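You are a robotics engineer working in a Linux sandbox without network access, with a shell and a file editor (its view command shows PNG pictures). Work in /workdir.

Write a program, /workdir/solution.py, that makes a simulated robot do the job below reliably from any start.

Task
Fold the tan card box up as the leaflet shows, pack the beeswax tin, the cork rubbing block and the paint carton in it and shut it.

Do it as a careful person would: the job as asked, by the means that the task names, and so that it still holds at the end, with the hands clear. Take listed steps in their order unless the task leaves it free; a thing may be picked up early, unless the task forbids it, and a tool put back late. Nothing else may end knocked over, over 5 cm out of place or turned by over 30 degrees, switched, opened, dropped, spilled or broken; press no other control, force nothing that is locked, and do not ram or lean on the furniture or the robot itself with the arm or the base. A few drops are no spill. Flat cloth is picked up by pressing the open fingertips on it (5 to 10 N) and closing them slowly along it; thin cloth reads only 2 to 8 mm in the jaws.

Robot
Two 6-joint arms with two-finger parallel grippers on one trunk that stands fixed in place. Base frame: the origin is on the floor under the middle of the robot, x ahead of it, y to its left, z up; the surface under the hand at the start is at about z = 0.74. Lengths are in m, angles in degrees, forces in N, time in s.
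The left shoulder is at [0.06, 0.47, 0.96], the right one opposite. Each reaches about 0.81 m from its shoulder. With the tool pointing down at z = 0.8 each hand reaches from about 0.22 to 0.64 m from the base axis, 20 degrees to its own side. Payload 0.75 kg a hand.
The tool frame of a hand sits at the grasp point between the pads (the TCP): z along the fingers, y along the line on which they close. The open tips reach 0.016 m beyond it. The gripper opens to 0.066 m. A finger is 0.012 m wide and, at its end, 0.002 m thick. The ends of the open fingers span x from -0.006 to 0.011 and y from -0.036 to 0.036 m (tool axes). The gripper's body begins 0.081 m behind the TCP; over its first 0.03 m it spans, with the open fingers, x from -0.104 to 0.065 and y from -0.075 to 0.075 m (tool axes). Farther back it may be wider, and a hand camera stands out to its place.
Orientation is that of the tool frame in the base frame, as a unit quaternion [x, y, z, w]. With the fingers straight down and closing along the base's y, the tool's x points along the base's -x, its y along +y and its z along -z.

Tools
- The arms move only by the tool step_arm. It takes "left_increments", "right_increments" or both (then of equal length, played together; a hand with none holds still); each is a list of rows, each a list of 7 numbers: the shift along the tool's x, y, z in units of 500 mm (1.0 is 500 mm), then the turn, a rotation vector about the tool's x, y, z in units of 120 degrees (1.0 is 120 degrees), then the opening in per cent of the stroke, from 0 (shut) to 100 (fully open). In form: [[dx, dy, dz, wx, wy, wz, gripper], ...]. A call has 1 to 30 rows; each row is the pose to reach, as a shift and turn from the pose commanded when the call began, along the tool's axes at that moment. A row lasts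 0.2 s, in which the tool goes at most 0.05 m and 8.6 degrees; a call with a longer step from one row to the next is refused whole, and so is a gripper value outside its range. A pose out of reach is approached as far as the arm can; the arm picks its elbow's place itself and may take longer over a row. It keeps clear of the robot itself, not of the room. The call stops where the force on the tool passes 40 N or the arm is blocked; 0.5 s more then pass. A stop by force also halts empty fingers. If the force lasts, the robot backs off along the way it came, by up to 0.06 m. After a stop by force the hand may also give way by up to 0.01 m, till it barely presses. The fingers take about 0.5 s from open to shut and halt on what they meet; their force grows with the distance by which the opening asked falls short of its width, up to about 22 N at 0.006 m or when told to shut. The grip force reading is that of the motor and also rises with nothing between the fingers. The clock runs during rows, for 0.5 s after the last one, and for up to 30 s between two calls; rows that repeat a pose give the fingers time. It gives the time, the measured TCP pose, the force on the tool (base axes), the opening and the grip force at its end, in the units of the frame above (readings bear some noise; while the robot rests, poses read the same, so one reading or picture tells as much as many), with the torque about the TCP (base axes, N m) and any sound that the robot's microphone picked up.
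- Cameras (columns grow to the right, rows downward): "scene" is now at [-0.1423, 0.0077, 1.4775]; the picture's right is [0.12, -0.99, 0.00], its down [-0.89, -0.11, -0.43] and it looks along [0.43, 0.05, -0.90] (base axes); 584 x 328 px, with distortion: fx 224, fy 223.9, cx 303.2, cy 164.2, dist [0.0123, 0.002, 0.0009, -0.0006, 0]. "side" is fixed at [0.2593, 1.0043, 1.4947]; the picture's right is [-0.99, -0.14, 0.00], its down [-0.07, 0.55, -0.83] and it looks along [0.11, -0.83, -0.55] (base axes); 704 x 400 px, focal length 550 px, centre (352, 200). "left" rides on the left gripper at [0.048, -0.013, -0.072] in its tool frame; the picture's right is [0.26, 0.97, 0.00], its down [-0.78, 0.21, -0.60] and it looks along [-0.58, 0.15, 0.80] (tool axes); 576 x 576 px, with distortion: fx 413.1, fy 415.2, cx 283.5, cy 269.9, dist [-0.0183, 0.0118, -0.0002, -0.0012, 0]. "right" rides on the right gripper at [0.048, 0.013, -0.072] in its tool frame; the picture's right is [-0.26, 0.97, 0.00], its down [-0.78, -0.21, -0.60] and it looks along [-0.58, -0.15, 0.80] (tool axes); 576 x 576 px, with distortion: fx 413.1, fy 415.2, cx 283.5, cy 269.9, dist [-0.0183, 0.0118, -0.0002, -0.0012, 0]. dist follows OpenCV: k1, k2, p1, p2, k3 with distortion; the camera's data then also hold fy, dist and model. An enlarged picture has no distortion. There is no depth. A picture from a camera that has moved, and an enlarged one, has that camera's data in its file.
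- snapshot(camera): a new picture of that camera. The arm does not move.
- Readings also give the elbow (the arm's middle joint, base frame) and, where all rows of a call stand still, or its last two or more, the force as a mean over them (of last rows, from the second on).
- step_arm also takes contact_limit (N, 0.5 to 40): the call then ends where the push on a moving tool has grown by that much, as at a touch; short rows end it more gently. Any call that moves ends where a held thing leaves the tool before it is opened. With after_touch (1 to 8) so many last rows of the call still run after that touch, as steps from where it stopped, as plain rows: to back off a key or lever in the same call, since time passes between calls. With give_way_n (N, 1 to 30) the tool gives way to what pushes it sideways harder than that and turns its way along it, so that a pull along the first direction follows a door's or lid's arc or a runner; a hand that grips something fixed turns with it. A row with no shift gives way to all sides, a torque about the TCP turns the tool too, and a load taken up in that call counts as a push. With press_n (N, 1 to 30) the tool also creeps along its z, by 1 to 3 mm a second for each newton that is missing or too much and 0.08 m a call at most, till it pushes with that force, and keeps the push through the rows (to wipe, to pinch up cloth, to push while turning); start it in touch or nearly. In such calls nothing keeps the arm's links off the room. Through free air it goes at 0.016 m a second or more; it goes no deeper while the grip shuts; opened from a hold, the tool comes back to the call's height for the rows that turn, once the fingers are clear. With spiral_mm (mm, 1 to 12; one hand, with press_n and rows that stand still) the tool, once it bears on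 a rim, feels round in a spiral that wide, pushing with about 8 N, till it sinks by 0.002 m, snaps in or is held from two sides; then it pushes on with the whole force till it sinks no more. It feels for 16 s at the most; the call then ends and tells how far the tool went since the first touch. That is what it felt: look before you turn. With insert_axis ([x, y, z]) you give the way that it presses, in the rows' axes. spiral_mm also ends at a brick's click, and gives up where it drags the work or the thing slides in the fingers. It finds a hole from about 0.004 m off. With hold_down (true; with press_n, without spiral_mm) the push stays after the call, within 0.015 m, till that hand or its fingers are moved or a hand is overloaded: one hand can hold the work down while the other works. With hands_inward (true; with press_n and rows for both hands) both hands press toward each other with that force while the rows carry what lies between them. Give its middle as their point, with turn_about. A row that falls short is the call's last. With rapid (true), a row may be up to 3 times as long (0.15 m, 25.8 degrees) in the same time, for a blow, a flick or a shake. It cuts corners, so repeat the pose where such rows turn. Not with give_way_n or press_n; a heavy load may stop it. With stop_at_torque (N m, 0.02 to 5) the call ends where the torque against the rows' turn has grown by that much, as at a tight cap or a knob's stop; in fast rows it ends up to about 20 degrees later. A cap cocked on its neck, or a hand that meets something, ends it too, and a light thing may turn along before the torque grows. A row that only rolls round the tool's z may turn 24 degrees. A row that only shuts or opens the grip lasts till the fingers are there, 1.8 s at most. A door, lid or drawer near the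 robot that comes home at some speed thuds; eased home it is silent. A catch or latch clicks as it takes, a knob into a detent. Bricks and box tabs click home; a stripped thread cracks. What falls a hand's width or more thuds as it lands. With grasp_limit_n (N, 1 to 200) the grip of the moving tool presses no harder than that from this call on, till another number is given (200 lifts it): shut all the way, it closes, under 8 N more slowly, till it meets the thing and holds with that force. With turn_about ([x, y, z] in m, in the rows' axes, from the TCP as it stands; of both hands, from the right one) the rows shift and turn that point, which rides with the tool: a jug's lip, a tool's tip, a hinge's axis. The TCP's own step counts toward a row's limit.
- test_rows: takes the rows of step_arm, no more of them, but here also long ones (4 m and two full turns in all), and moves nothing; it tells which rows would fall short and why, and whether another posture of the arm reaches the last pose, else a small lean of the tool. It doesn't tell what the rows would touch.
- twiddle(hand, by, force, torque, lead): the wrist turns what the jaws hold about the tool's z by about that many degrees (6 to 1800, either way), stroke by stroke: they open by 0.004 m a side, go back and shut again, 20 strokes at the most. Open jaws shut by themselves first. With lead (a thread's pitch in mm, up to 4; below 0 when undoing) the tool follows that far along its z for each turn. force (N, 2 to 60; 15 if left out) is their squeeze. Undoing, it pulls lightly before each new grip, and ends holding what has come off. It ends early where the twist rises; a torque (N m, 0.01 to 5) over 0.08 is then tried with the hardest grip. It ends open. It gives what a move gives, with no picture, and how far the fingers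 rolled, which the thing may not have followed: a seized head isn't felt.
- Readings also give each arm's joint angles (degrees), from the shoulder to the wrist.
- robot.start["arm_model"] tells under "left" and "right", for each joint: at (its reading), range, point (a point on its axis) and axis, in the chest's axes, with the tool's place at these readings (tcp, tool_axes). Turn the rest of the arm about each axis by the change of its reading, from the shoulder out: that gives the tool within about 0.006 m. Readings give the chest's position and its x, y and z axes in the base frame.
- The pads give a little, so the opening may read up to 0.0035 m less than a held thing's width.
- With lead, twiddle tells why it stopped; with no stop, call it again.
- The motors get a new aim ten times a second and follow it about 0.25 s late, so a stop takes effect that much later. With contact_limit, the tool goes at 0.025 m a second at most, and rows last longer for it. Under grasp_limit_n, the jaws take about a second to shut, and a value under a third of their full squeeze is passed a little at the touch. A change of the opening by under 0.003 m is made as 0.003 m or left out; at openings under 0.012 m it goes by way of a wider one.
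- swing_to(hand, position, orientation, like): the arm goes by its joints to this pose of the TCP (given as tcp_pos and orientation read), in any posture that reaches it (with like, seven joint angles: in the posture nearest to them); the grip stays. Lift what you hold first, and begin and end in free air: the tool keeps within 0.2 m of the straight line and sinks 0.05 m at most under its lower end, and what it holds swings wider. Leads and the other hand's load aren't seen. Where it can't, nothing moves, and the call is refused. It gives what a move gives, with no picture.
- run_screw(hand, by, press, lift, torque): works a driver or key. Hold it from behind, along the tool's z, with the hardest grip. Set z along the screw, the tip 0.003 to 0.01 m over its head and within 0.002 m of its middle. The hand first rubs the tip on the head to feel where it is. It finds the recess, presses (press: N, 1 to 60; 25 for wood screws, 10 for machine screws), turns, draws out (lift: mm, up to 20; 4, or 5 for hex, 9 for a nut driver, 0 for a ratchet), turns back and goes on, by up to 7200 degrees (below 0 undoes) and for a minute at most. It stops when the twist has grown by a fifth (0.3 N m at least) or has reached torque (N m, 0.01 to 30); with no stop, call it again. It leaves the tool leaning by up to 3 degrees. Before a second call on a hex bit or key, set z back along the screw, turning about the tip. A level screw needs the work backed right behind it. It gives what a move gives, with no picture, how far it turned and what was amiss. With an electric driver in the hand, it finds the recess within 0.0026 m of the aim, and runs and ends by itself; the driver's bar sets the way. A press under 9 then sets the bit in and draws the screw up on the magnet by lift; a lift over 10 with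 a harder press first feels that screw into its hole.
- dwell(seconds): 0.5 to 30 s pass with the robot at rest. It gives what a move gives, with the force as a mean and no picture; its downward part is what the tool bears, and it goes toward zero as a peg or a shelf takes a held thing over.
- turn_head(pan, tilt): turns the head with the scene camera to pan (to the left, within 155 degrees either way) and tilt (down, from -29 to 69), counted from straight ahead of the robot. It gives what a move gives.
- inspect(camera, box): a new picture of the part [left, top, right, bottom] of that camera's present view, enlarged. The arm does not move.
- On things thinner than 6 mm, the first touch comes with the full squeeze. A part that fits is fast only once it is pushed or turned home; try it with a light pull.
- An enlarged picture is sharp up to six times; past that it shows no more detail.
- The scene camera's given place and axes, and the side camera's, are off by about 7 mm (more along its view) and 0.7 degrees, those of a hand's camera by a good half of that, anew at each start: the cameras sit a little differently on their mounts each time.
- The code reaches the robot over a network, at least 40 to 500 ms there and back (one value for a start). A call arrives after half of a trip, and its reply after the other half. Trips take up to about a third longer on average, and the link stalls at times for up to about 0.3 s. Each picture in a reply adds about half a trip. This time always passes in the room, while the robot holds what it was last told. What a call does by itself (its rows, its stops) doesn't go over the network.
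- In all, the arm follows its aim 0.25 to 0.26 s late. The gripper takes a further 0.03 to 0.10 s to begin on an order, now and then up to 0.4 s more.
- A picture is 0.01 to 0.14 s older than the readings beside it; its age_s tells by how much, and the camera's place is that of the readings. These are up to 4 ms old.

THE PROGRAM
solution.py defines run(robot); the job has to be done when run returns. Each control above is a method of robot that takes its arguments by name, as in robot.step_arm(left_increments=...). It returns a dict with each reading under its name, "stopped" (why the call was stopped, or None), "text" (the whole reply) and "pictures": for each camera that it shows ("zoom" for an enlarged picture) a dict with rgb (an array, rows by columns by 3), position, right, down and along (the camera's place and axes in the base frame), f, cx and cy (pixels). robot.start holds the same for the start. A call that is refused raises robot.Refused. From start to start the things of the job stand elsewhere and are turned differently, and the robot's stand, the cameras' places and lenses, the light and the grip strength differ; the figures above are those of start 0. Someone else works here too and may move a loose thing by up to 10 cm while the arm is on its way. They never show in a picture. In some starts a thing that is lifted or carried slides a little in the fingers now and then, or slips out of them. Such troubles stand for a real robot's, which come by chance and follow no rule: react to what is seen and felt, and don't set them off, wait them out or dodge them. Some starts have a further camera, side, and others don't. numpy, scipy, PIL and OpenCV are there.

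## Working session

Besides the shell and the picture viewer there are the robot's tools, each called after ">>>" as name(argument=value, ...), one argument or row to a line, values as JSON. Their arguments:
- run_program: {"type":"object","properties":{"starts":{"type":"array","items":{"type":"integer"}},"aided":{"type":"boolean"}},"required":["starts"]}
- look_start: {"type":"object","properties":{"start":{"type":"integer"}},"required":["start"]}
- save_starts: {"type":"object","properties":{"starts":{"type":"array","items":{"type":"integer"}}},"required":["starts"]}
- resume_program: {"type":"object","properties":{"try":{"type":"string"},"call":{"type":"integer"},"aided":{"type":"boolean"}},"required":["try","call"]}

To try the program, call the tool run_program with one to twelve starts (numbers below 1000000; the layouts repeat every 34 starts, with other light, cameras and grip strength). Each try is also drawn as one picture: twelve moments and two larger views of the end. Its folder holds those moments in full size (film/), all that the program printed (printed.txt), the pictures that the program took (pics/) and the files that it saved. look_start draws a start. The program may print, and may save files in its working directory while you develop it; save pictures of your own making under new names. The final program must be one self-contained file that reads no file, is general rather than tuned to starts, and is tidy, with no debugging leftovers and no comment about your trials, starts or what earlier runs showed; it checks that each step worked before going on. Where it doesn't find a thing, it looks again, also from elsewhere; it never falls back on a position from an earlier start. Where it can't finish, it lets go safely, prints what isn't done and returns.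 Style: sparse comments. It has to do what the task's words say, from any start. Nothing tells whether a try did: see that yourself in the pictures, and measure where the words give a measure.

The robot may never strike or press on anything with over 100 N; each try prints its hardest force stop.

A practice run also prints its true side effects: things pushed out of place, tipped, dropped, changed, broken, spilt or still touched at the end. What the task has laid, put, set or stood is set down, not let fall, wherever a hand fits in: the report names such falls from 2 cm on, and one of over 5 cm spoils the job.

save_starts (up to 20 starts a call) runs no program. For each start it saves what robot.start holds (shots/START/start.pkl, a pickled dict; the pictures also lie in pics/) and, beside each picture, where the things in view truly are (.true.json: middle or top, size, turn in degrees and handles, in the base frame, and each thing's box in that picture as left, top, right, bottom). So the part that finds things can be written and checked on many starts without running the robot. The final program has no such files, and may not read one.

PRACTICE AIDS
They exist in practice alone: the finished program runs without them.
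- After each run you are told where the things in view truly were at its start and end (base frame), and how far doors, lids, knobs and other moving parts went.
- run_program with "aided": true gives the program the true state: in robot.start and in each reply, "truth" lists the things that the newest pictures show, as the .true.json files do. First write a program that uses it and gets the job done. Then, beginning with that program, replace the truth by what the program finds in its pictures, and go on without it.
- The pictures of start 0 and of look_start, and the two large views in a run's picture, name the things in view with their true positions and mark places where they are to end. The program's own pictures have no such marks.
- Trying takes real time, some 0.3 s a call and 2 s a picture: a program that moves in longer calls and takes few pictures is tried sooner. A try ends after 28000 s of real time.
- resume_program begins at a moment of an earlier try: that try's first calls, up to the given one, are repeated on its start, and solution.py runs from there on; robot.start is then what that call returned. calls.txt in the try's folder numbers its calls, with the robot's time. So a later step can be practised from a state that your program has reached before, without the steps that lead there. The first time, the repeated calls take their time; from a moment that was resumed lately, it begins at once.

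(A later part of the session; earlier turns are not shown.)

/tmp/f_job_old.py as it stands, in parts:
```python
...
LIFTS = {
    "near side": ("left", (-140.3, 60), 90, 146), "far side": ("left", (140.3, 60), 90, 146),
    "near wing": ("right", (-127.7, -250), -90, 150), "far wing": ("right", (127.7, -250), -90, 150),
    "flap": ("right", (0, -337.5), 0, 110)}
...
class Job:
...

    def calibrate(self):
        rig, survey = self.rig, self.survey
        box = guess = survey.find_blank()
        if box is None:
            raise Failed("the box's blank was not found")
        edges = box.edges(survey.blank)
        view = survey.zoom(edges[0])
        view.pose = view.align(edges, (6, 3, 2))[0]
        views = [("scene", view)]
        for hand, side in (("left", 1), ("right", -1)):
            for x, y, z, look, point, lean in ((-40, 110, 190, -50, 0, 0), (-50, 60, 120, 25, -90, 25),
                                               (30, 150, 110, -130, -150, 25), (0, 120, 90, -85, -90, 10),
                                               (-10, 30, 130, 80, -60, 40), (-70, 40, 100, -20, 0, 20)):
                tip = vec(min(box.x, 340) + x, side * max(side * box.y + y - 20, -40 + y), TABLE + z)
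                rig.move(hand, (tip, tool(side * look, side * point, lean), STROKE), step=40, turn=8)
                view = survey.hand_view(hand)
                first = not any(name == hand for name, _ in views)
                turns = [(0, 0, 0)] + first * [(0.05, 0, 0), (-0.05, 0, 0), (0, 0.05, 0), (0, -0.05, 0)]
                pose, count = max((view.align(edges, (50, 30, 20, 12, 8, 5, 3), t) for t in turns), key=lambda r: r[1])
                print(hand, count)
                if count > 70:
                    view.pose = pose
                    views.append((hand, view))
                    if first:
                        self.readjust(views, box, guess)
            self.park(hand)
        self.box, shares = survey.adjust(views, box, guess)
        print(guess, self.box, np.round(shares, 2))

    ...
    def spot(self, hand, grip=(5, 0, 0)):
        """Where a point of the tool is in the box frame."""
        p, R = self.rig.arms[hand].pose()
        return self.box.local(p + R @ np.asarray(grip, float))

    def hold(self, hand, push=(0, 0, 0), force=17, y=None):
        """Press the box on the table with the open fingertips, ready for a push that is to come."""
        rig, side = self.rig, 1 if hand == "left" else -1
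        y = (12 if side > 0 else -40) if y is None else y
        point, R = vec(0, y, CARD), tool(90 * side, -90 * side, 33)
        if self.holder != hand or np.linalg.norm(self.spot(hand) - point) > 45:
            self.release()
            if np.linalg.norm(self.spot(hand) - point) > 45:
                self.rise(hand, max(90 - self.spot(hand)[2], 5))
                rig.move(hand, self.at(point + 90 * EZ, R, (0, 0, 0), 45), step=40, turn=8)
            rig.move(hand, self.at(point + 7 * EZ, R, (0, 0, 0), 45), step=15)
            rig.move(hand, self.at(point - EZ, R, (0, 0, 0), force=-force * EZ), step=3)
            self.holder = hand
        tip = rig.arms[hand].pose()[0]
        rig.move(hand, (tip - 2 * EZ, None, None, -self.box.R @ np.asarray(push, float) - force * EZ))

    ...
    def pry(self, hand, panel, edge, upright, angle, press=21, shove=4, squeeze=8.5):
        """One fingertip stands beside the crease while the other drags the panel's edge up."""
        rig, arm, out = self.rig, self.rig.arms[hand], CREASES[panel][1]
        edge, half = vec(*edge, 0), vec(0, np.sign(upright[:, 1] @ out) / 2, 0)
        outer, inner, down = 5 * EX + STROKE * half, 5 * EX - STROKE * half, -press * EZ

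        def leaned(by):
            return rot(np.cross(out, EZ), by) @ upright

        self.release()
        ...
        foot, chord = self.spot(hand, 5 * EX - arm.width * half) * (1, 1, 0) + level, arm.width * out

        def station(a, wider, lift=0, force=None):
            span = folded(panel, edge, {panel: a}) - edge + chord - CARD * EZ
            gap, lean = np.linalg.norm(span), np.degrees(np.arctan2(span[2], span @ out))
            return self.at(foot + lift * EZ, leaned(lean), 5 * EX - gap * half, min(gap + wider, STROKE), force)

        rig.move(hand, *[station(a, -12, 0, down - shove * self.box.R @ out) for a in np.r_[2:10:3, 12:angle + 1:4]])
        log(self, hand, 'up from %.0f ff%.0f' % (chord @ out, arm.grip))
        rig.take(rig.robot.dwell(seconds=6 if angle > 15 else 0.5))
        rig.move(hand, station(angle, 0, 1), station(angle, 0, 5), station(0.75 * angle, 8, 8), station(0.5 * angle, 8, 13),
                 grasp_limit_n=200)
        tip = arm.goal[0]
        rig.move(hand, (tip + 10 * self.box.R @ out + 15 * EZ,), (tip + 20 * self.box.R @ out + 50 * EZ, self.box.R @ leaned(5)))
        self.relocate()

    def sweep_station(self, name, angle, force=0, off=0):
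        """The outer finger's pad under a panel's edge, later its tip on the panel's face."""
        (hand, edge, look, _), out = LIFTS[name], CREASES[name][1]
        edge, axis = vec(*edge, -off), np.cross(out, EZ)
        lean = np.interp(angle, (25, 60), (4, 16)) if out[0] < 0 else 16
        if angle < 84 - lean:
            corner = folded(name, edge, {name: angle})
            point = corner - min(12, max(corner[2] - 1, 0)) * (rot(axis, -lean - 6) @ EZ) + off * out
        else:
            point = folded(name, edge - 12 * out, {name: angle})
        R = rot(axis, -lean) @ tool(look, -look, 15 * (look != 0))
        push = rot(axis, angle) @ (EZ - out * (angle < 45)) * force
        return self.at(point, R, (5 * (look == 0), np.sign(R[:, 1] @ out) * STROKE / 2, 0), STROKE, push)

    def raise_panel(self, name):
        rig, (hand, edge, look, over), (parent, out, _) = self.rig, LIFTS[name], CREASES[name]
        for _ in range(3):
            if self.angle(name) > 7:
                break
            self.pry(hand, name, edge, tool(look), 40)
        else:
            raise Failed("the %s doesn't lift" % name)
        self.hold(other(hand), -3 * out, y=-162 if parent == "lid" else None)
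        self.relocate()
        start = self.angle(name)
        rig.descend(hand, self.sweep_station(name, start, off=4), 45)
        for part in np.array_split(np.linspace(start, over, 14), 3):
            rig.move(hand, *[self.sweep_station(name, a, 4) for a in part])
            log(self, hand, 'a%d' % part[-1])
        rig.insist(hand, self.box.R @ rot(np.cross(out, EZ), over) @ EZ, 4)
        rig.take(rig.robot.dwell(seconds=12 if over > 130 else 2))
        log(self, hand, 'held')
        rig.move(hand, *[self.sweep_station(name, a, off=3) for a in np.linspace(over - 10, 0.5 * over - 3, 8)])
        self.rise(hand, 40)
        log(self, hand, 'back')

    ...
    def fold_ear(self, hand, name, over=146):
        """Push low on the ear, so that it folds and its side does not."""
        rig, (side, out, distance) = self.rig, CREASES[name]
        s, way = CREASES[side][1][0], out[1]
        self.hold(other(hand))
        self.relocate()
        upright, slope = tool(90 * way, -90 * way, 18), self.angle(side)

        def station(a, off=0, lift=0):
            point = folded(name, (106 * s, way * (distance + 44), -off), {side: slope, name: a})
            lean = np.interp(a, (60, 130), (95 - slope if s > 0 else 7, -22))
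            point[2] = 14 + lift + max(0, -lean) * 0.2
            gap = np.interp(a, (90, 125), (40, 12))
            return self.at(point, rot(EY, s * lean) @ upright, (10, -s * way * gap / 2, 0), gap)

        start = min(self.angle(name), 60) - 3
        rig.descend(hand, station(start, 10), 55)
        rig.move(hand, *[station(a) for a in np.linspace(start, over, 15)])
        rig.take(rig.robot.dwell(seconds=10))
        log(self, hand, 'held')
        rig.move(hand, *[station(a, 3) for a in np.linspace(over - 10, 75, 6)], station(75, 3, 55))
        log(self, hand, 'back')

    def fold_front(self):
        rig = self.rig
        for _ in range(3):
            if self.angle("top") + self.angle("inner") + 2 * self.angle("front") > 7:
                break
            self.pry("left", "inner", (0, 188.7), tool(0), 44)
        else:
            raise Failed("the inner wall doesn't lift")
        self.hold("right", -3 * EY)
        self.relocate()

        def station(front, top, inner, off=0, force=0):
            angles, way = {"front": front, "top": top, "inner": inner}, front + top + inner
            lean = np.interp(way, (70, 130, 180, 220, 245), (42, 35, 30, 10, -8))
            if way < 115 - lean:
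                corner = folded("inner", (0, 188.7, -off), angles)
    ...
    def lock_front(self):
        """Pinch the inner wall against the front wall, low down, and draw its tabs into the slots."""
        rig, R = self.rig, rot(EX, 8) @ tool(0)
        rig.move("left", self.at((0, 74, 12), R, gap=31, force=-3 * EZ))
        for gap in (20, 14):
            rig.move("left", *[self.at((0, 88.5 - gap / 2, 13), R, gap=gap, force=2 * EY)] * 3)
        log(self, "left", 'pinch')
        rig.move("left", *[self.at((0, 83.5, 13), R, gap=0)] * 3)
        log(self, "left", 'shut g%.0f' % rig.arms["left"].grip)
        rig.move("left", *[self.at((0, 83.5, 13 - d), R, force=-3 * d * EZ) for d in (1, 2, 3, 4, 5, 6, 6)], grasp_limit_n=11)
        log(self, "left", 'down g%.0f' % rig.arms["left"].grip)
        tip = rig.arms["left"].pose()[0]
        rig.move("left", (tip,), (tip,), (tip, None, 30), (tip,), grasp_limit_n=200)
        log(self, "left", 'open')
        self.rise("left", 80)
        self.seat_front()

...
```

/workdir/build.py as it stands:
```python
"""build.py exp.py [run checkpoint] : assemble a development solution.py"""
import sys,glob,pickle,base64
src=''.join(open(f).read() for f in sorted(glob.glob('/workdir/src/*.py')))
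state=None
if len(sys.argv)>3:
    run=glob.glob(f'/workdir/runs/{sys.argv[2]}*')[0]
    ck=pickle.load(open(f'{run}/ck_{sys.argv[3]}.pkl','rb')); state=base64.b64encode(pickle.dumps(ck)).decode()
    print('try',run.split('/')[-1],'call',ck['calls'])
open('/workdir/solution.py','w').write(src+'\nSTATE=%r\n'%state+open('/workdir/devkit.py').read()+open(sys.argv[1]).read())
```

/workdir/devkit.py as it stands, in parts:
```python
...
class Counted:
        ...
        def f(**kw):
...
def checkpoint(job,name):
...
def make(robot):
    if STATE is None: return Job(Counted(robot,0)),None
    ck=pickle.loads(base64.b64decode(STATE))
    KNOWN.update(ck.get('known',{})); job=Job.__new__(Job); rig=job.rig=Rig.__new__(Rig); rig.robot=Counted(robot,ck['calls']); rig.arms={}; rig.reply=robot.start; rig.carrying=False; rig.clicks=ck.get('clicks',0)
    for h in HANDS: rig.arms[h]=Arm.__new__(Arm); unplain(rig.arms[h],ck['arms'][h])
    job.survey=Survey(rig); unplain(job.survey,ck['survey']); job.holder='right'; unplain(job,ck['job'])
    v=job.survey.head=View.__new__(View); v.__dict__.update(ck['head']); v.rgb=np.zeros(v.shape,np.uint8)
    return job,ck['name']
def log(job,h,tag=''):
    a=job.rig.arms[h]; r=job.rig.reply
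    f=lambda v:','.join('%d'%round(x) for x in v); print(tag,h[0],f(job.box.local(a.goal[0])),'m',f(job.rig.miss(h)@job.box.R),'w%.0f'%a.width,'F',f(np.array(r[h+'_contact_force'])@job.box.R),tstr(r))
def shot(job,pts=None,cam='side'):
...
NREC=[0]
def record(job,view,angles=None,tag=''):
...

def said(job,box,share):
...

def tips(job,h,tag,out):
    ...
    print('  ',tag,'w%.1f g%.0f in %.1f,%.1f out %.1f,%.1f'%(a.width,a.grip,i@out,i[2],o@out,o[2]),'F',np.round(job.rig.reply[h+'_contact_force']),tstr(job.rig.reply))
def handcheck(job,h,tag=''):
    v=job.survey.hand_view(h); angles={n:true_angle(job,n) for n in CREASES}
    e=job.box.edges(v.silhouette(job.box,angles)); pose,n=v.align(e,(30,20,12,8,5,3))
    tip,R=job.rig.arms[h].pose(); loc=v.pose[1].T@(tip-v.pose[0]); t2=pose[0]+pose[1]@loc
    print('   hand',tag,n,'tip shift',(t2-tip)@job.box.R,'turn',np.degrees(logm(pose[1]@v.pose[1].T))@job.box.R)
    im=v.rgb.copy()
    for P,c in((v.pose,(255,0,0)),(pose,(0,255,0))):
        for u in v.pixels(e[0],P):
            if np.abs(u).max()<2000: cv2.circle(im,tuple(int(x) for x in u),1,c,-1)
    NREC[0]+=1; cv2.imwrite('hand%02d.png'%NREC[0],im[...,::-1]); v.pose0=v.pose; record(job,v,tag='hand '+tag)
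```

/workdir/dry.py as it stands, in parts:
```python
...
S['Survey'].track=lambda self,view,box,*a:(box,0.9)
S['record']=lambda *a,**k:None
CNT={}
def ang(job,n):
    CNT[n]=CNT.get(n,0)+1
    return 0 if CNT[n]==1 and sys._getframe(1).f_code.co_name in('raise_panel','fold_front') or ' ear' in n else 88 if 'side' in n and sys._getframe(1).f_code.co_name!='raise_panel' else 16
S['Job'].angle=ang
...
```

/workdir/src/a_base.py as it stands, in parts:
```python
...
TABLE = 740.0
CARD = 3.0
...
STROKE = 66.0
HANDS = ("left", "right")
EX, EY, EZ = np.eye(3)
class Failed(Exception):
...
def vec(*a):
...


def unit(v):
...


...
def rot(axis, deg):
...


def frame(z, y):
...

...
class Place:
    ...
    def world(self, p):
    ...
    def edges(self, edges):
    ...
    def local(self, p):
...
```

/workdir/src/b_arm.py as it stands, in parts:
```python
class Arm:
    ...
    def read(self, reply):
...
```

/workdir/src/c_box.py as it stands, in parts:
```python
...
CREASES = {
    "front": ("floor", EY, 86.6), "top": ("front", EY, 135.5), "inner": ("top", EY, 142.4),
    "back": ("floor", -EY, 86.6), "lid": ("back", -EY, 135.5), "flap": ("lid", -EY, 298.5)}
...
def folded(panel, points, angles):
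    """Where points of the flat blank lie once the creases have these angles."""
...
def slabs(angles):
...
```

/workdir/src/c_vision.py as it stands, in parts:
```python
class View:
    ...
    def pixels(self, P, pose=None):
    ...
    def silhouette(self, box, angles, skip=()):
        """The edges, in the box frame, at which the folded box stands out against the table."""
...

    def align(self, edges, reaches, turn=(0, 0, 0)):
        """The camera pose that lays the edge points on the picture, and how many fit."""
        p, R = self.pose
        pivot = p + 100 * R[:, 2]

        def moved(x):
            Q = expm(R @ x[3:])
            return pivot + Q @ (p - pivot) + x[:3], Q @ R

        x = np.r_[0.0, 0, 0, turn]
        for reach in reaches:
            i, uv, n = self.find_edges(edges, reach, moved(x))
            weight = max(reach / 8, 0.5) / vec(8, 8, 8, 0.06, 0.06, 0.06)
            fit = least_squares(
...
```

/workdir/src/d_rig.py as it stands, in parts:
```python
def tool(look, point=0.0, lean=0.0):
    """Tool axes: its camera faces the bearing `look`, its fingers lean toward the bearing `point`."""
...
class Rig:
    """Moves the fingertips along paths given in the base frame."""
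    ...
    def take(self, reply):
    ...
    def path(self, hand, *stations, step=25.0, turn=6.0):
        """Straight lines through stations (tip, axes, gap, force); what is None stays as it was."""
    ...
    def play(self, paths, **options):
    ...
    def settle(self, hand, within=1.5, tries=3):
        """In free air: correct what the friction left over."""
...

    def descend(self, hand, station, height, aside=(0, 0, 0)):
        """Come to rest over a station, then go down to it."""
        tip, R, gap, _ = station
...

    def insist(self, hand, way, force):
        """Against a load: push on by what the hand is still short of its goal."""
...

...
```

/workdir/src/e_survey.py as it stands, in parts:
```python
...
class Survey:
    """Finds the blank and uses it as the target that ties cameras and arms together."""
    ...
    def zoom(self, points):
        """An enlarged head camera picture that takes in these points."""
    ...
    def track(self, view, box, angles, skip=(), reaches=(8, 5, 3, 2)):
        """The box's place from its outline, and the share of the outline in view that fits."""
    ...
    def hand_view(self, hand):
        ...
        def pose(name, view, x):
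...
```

```bash
cd /workdir && cat > src/f_job.py <<'EOF'

# For the panels that are raised off the table: the hand, the point of the edge that it takes,
# the bearing of its camera, and how far the panel is bent so that it springs back to its place.
LIFTS = {
    "near side": ("left", (-140.3, 60), 90, 146), "far side": ("left", (140.3, 60), 90, 146),
    "near wing": ("right", (-127.7, -250), -90, 150), "far wing": ("right", (127.7, -250), -90, 150),
    "flap": ("right", (0, -337.5), 0, 110)}


def other(hand):
    return HANDS[hand == "left"]


def station(point, R, grip=(5, 0, 0), gap=None, force=None):
    """The pose that puts the tool's point `grip` on `point`."""
    return np.asarray(point, float) - R @ np.asarray(grip, float), R, gap, force


class Job:
    def __init__(self, robot):
        self.rig = Rig(robot)
        self.survey = Survey(self.rig)
        self.box = None
        self.holder = None
        self.offset = {hand: np.zeros(3) for hand in HANDS}

    def park(self, *hands):
        paths = {}
        if self.holder in hands:
            self.release()
        for h in hands:
            tip = self.rig.arms[h].goal[0]
            side = 1 if h == "left" else -1
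            paths[h] = self.rig.path(h, (vec(tip[0], tip[1], max(tip[2], TABLE + 130)),),
                                     (vec(320, side * 400, 970), tool(-side * 40)), step=40, turn=8)
        self.rig.play(paths)

@CAL@
    def based(self, hand, tip, R=None, gap=None, force=None):
        """A station of the box frame, in the base frame."""
        turn = self.box.R
        return (None if tip is None else self.box.world(tip) - self.offset[hand], None if R is None else turn @ R,
                gap, None if force is None else turn @ force)

    def move(self, hand, *stations, **options):
        self.rig.move(hand, *[self.based(hand, *s) for s in stations], **options)

    def spot(self, hand, grip=(0, 0, 0)):
        """Where a point of the tool is in the box frame."""
        p, R = self.rig.arms[hand].pose()
        return self.box.local(p + R @ np.asarray(grip, float) + self.offset[hand])

    def wait(self, seconds):
        self.rig.take(self.rig.robot.dwell(seconds=seconds))

    def sight(self, hand, skip=()):
        """Correct the hand's place by what its camera shows of the box."""
        view, tip = self.survey.hand_view(hand), self.rig.arms[hand].pose()[0]
        angles = {name: self.angle(name) for name in CREASES}
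        (p0, R0), edges = view.pose, self.box.edges(view.silhouette(self.box, angles, skip))
        (p, R), count = view.align(edges, (30, 20, 12, 8, 5, 3), spread=(4, 0.012))
        shift = p + R @ R0.T @ (tip - p0) - tip
        sighted(self, hand, view, edges, (p, R), count, shift)
        if count > 20 and np.linalg.norm(shift) < 12:
            self.offset[hand][:2] = shift[:2]

    def descend(self, hand, goal, height, aside=(0, 0, 0), skip=None):
        """Come to rest over a station, then go down to it."""
        tip, R, gap, _ = goal
        self.move(hand, (tip + height * EZ + aside, R, gap), step=40, turn=8)
        self.move(hand, (tip + 0.3 * (height * EZ + aside),), step=20)
        if skip is not None:
            self.sight(hand, skip)
        self.move(hand, (tip,), step=10)
        self.rig.settle(hand)

    def rise(self, hand, height=70):
        tip = self.spot(hand)
        self.move(hand, (tip + 5 * EZ,), (tip + height * EZ,))

    def hold(self, hand, push=(0, 0, 0), force=17, y=None):
        """Press the box on the table with the open fingertips, ready for a push that is to come."""
        side = 1 if hand == "left" else -1
        point, R = vec(0, (12 if side > 0 else -40) if y is None else y, CARD), tool(90 * side, -90 * side, 33)
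        away = np.linalg.norm(self.spot(hand) - point) > 45
        if self.holder != hand or away:
            self.release()
            if away:
                self.rise(hand, max(90 - self.spot(hand)[2], 5))
                self.move(hand, (point + 90 * EZ, R, 45), step=40, turn=8)
            self.move(hand, (point + 7 * EZ, R, 45), step=15)
            self.move(hand, (point - EZ, R, None, -force * EZ), step=3)
            self.holder = hand
        self.move(hand, (self.spot(hand) - 2 * EZ, None, None, -force * EZ - push))

    def release(self):
        if self.holder:
            self.rise(self.holder, 20)
            self.holder = None

    def drag(self, place, force=15):
        hand, box = self.holder, self.box
        p, R = self.rig.arms[hand].pose()
        goal = place.world(box.local(p))
        push = force * (0.4 * unit(goal - p) - EZ)
        self.rig.move(hand, (p - EZ, R, None, push), (goal - EZ, place.R @ box.R.T @ R, None, push), step=12, turn=3)
        self.box = place
        self.release()
        self.relocate()

    def relocate(self):
        angles = {name: self.angle(name) for name in CREASES}
        view = self.survey.zoom(self.box.world(np.vstack(slabs(angles))) * 1.0)
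        angles = {name: self.angle(name) for name in CREASES}
        record(self, view, angles)
        box, share = self.survey.track(view, self.box, angles, (), (20, 12, 8, 5, 3, 2))
        said(self, box, share)
        self.box = box

    def pry(self, hand, panel, edge, upright, angle, press=21, shove=4, squeeze=8.5):
        """One fingertip stands beside the crease while the other drags the panel's edge up."""
        arm, out = self.rig.arms[hand], CREASES[panel][1]
        edge, half = vec(*edge, 0), vec(0, np.sign(upright[:, 1] @ out) / 2, 0)
        outer, inner, down = 5 * EX + STROKE * half, 5 * EX - STROKE * half, -press * EZ

        def leaned(by):
            return rot(np.cross(out, EZ), by) @ upright

        def lifted(a, wider, lift=0, force=None):
            span = folded(panel, edge, {panel: a}) - edge + chord - CARD * EZ
            gap, lean = np.linalg.norm(span), np.degrees(np.arctan2(span[2], span @ out))
            return station(foot + lift * EZ, leaned(lean), 5 * EX - gap * half, min(gap + wider, STROKE), force)

        self.release()
        self.relocate()
        spot = edge + 3 * out
        self.descend(hand, station(spot + 7 * EZ, leaned(-4.5), outer, STROKE), 68, skip=())
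        self.move(hand, station(spot - 2 * EZ, leaned(-4.5), outer, force=-5 * EZ), step=3)
        self.offset[hand][2] -= self.spot(hand, outer)[2]
        tips(self, hand, 'land', out)
        self.move(hand, station(spot - STROKE * out + 2 * EZ, leaned(-2.6), inner, force=down))
        self.move(hand, *[(None, None, 48, down)] * 6, grasp_limit_n=squeeze)
        tips(self, hand, 'shut', out)
        foot, chord = self.spot(hand, 5 * EX - arm.width * half) * (1, 1, 0) + 2 * EZ, arm.width * out
        self.move(hand, *[lifted(a, -12, 0, down - shove * out) for a in np.r_[2:10:3, 12:angle + 1:4]])
        log(self, hand, 'up from %.0f ff%.0f' % (chord @ out, arm.grip))
        self.wait(6)
        self.move(hand, lifted(angle, 0, 1), lifted(angle, 0, 5), lifted(0.75 * angle, 8, 8), lifted(0.5 * angle, 8, 13),
                  grasp_limit_n=200)
        tip = self.spot(hand)
        self.move(hand, (tip + 10 * out + 15 * EZ,), (tip + 20 * out + 50 * EZ, leaned(5)))
        self.relocate()

    def swept(self, name, angle, force=0, off=0):
        """The outer finger's pad under a panel's edge, later its tip on the panel's face."""
        (hand, edge, look, _), out = LIFTS[name], CREASES[name][1]
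        edge, axis = vec(*edge, -off), np.cross(out, EZ)
        lean = np.interp(angle, (25, 60), (4, 16)) if out[0] < 0 else 16
        if angle < 84 - lean:
            corner = folded(name, edge, {name: angle})
            point = corner - min(12, max(corner[2] - 1, 0)) * (rot(axis, -lean - 6) @ EZ) + off * out
        else:
            point = folded(name, edge - 12 * out, {name: angle})
        R = rot(axis, -lean) @ tool(look, -look, 15 * (look != 0))
        push = rot(axis, angle) @ (EZ - out * (angle < 45)) * force
        return station(point, R, (5 * (look == 0), np.sign(R[:, 1] @ out) * STROKE / 2, 0), STROKE, push)

    def raise_panel(self, name):
        (hand, edge, look, over), (parent, out, _) = LIFTS[name], CREASES[name]
        for _ in range(3):
            if self.angle(name) > 7:
                break
            self.pry(hand, name, edge, tool(look), 40)
        else:
            raise Failed("the %s doesn't lift" % name)
        self.hold(other(hand), -3 * out, y=-162 if parent == "lid" else None)
        self.relocate()
        start = self.angle(name)
        self.descend(hand, self.swept(name, start, off=4), 45)
        for part in np.array_split(np.linspace(start, over, 14), 3):
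            self.move(hand, *[self.swept(name, a, 4) for a in part])
            log(self, hand, 'a%d' % part[-1])
        self.rig.insist(hand, self.box.R @ rot(np.cross(out, EZ), over) @ EZ, 4)
        self.wait(12 if over > 130 else 2)
        log(self, hand, 'held')
        self.move(hand, *[self.swept(name, a, off=3) for a in np.linspace(over - 10, 0.5 * over - 3, 8)])
        self.rise(hand, 40)
        log(self, hand, 'back')

    def square_side(self, name):
        start = min(self.angle(name), 80) - 4
        self.hold("right")
        self.descend("left", self.swept(name, start, off=6), 45)
        self.move("left", *[self.swept(name, a, 1) for a in np.linspace(start, 95, 6)])
        log(self, "left", 'pushed')
        self.move("left", *[self.swept(name, a, off=3) for a in (85, 75)])
        self.rise("left", 45)
        log(self, "left", 'back')

    def fold_ear(self, hand, name, over=146):
        """Push low on the ear, so that it folds and its side does not."""
        side, out, distance = CREASES[name]
        s, way = CREASES[side][1][0], out[1]
        self.hold(other(hand))
        self.relocate()
        upright, slope = tool(90 * way, -90 * way, 18), self.angle(side)

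        def pushed(a, off=0, lift=0):
            point = folded(name, (106 * s, way * (distance + 44), -off), {side: slope, name: a})
            lean = np.interp(a, (60, 130), (95 - slope if s > 0 else 7, -22))
            point[2] = 14 + lift + max(0, -lean) * 0.2
            gap = np.interp(a, (90, 125), (40, 12))
            return station(point, rot(EY, s * lean) @ upright, (10, -s * way * gap / 2, 0), gap)

        start = min(self.angle(name), 60) - 3
        self.descend(hand, pushed(start, 10), 55, skip=(name,))
        self.move(hand, *[pushed(a) for a in np.linspace(start, over, 15)])
        self.wait(10)
        log(self, hand, 'held')
        self.move(hand, *[pushed(a, 3) for a in np.linspace(over - 10, 75, 6)], pushed(75, 3, 55))
        log(self, hand, 'back')

    def fold_front(self):
        for _ in range(3):
            if self.angle("top") + self.angle("inner") + 2 * self.angle("front") > 7:
                break
            self.pry("left", "inner", (0, 188.7), tool(0), 44)
        else:
            raise Failed("the inner wall doesn't lift")
        self.hold("right", -3 * EY)
        self.relocate()

        def rolled(front, top, inner, off=0, force=0):
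            angles, way = {"front": front, "top": top, "inner": inner}, front + top + inner
            lean = np.interp(way, (70, 130, 180, 220, 245), (42, 35, 30, 10, -8))
            if way < 115 - lean:
                corner = folded("inner", (0, 188.7, -off), angles)
                point = corner - min(12, max(corner[2] - 2, 0)) * (rot(EX, 25 - lean) @ EZ) + off * EY
            else:
                point = folded("inner", (0, np.interp(way, (150, 220), (176.7, 181)), -off), angles)
            gap = np.interp(way, (60, 110, 150), (0, 60, 60))
            if way > 150:
                gap = min(gap, (np.interp(way, (180, 220), (92, 89)) - point[1]) / np.cos(np.radians(lean)))
            push = rot(EX, way) @ (EZ - EY * (way < 50)) * force
            tip = 5 * EX - (gap / 2 + np.interp(way, (150, 200), (1.5, 0))) * EY
            return station(point, rot(EX, -lean) @ tool(0), tip, gap, push)

        start = [self.angle(name) for name in ("front", "top", "inner")]
        self.descend("left", rolled(*start, 5), 40, 10 * EY)
        self.move("left", *[rolled(*a, force=2.5) for a in np.linspace(start, (88, 14, 16), 12)])
        log(self, "left", 'front')
        self.move("left", *[rolled(*a, force=4) for a in np.linspace((90, 20, 18), (90, 97, 24), 10)],
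                  *[rolled(*a, force=3) for a in np.linspace((90, 97, 30), (90, 97, 58), 6)])
        log(self, "left", 'inner')
        self.lock_front()

    def lock_front(self):
        """Pinch the inner wall against the front wall, low down, and draw its tabs into the slots."""
        R = rot(EX, 8) @ tool(0)
        self.move("left", station((0, 74, 12), R, gap=31, force=-3 * EZ))
        for gap in (20, 14):
            self.move("left", *[station((0, 88.5 - gap / 2, 13), R, gap=gap, force=2 * EY)] * 3)
        self.move("left", *[station((0, 83.5, 13), R, gap=0)] * 3)
        log(self, "left", 'shut g%.0f' % self.rig.arms["left"].grip)
        self.move("left", *[station((0, 83.5, 13 - d), R, force=-3 * d * EZ) for d in (1, 2, 3, 4, 5, 6, 6)],
                  grasp_limit_n=11)
        tip = self.spot("left")
        self.move("left", (tip,), (tip,), (tip, None, 30), (tip,), grasp_limit_n=200)
        log(self, "left", 'open')
        self.rise("left", 80)
        self.seat_front()

    def seat_front(self):
        R = tool(90, -90, 8)
        self.release()
        self.relocate()
        self.descend("left", (vec(0, 83, 60), R, 50, None), 30)
        self.move("left", *[(vec(0, 83, 51.5), R, None, -f * EZ) for f in (5, 12, 20, 27, 27)], step=4)
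        log(self, "left", 'pressed')
        self.rise("left", 50)

    def shut(self):
        """The left hand stands on the front wall and guides the flap; the right one swings the lid."""
        def guide(lean, lift=-1, force=13):
            return station((0, 83, 52 + lift), rot(EX, -lean) @ tool(0), (5, 6, 0), 12, -force * EZ)

        def pushed(panel, y, angles, off=0, force=0):
            way = sum(angles.values())
            return station(folded(panel, (0, y, -off), angles), tool(-90, 90, 35), (10 * (way < 125), 0, 0), 0,
                           rot(EX, -way) @ EZ * force)

        self.release()
        self.relocate()
        self.descend("left", guide(52, 7, 0), 40, skip=())
        self.move("left", guide(52), step=3)
        self.holder = "left"
        log(self, "left", 'stands')
        flap = self.angle("flap")
        if self.angle("back") + self.angle("lid") < 15:
            self.descend("right", pushed("flap", -320, {"flap": flap}, 8), 50, -15 * EY)
            self.move("right", *[pushed("flap", -320, {"flap": flap + 13, "back": a}) for a in np.linspace(0, 60, 13)])
            log(self, "right", 'lifted')
            self.move("right", *[pushed("flap", -320, {"flap": flap, "back": a}, 4) for a in np.linspace(55, 20, 5)])
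            self.move("right", pushed("flap", -320, {"flap": flap, "back": 20}, 45))
            log(self, "right", 'let go')
        start = self.angle("back") + self.angle("lid") - 8
        self.move("right", pushed("lid", -320, {"back": start}), pushed("lid", -280, {"back": start}))
        self.move("right", *[pushed("lid", -280, {"back": a}) for a in np.linspace(start, 90, 12)])
        log(self, "right", 'back')
        checkpoint(self, 'up')
        self.shut2()

    def shut2(self):
        def guide(lean, lift=-1, force=13):
            return station((0, 83, 52 + lift), rot(EX, -lean) @ tool(0), (5, 6, 0), 12, -force * EZ)

        def closing(lid, force=2):
            y = -135.5 - np.interp(lid, (0, 30, 80), (144, 100, 116))
            way = 90 + lid
            return station(folded("lid", (0, y, 0), {"back": 90, "lid": lid}), tool(-90, 90, 35), (10 * (way < 125), 0, 0), 0,
                           rot(EX, -way) @ EZ * force)

        for part in np.array_split(np.linspace(4, 61, 16), 4):
            self.move("right", *[closing(a) for a in part])
            log(self, "right", 'lid%d' % part[-1])
        shot(self)
        self.move("left", guide(38), turn=3)
        log(self, "left", 'rocked')
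        shot(self)
        for part in np.array_split(np.linspace(63, 80, 9), 3):
            self.move("right", *[closing(a, 4) for a in part])
            log(self, "right", 'lid%d' % part[-1])
        shot(self)
        self.holder = None
        tip = self.spot("left")
        self.move("left", (tip + 3 * EZ,), (tip + vec(0, 20, 12),), (tip + vec(0, 60, 60),))
        log(self, "left", 'away')
        self.move("right", *[closing(a, 6) for a in (82, 85, 88, 91)])
        log(self, "right", 'down')
        self.wait(8)
        self.rise("right", 60)
        log(self, "right", 'off')
EOF
python3 - <<'E'
old=open('/tmp/f_job_old.py').read()
cal=old[old.index("    def calibrate("):old.index("    def at(")]
p='/workdir/src/f_job.py'; s=open(p).read().replace("@CAL@\n",cal); open(p,'w').write(s)
p='/workdir/src/d_rig.py'; s=open(p).read()
s=s[:s.index("    def descend(")]+s[s.index("    def insist("):]; open(p,'w').write(s)
p='/workdir/src/c_vision.py'; s=open(p).read()
s=s.replace("def align(self, edges, reaches, turn=(0, 0, 0)):","def align(self, edges, reaches, turn=(0, 0, 0), spread=(8, 0.06)):").replace("vec(8, 8, 8, 0.06, 0.06, 0.06)","np.repeat(spread, 3)")
open(p,'w').write(s)
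p='/workdir/devkit.py'; s=open(p).read()
s=s[:s.index("def handcheck(")]+'''def sighted(job,h,v,e,pose,n,shift):
    print('   sight',h[0],n,shift@job.box.R)
    im=v.rgb.copy()
    for P,c in((v.pose,(255,0,0)),(pose,(0,255,0))):
        for u in v.pixels(e[0],P):
            if np.abs(u).max()<2000: cv2.circle(im,tuple(int(x) for x in u),1,c,-1)
    NREC[0]+=1; cv2.imwrite('hand%02d.jpg'%NREC[0],im[...,::-1]); record(job,v,tag='hand')
'''
s=s.replace("job.holder='right'; unplain","job.holder='right'; job.offset={h:np.zeros(3) for h in HANDS}; unplain")
s=s.replace("f(job.box.local(a.goal[0]))","f(job.box.local(a.goal[0]+job.offset[h]))")
open(p,'w').write(s)
p='/workdir/dry.py'; s=open(p).read()
s=s.replace("S['record']=lambda *a,**k:None","S['record']=lambda *a,**k:None\nS['Job'].sight=lambda *a,**k:None")
s=s.replace("    return 0 if CNT[n]==1","    if sys._getframe(1).f_code.co_name=='shut': return 60 if n=='flap' else 0 if CNT.setdefault('s',[]).append(1) or len(CNT['s'])<3 else 14\n    return 0 if CNT[n]==1")
open(p,'w').write(s)
E
cat > exp.py <<'E'
def experiment(job,at):
    if at=='backears':
        for n in ('near wing','far wing','flap'):
            job.raise_panel(n); job.park(*HANDS); job.relocate(); checkpoint(job,n.replace(' ',''))
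        at='flap'
    if at=='flap':
        job.shut(); job.park(*HANDS); job.wait(20); shot(job); job.relocate(); checkpoint(job,'shut')
E
python3 build.py exp.py 050 backears && python3 dry.py 7
```

```text
try 050_start7 call 258
dry ok, 38 lines
```

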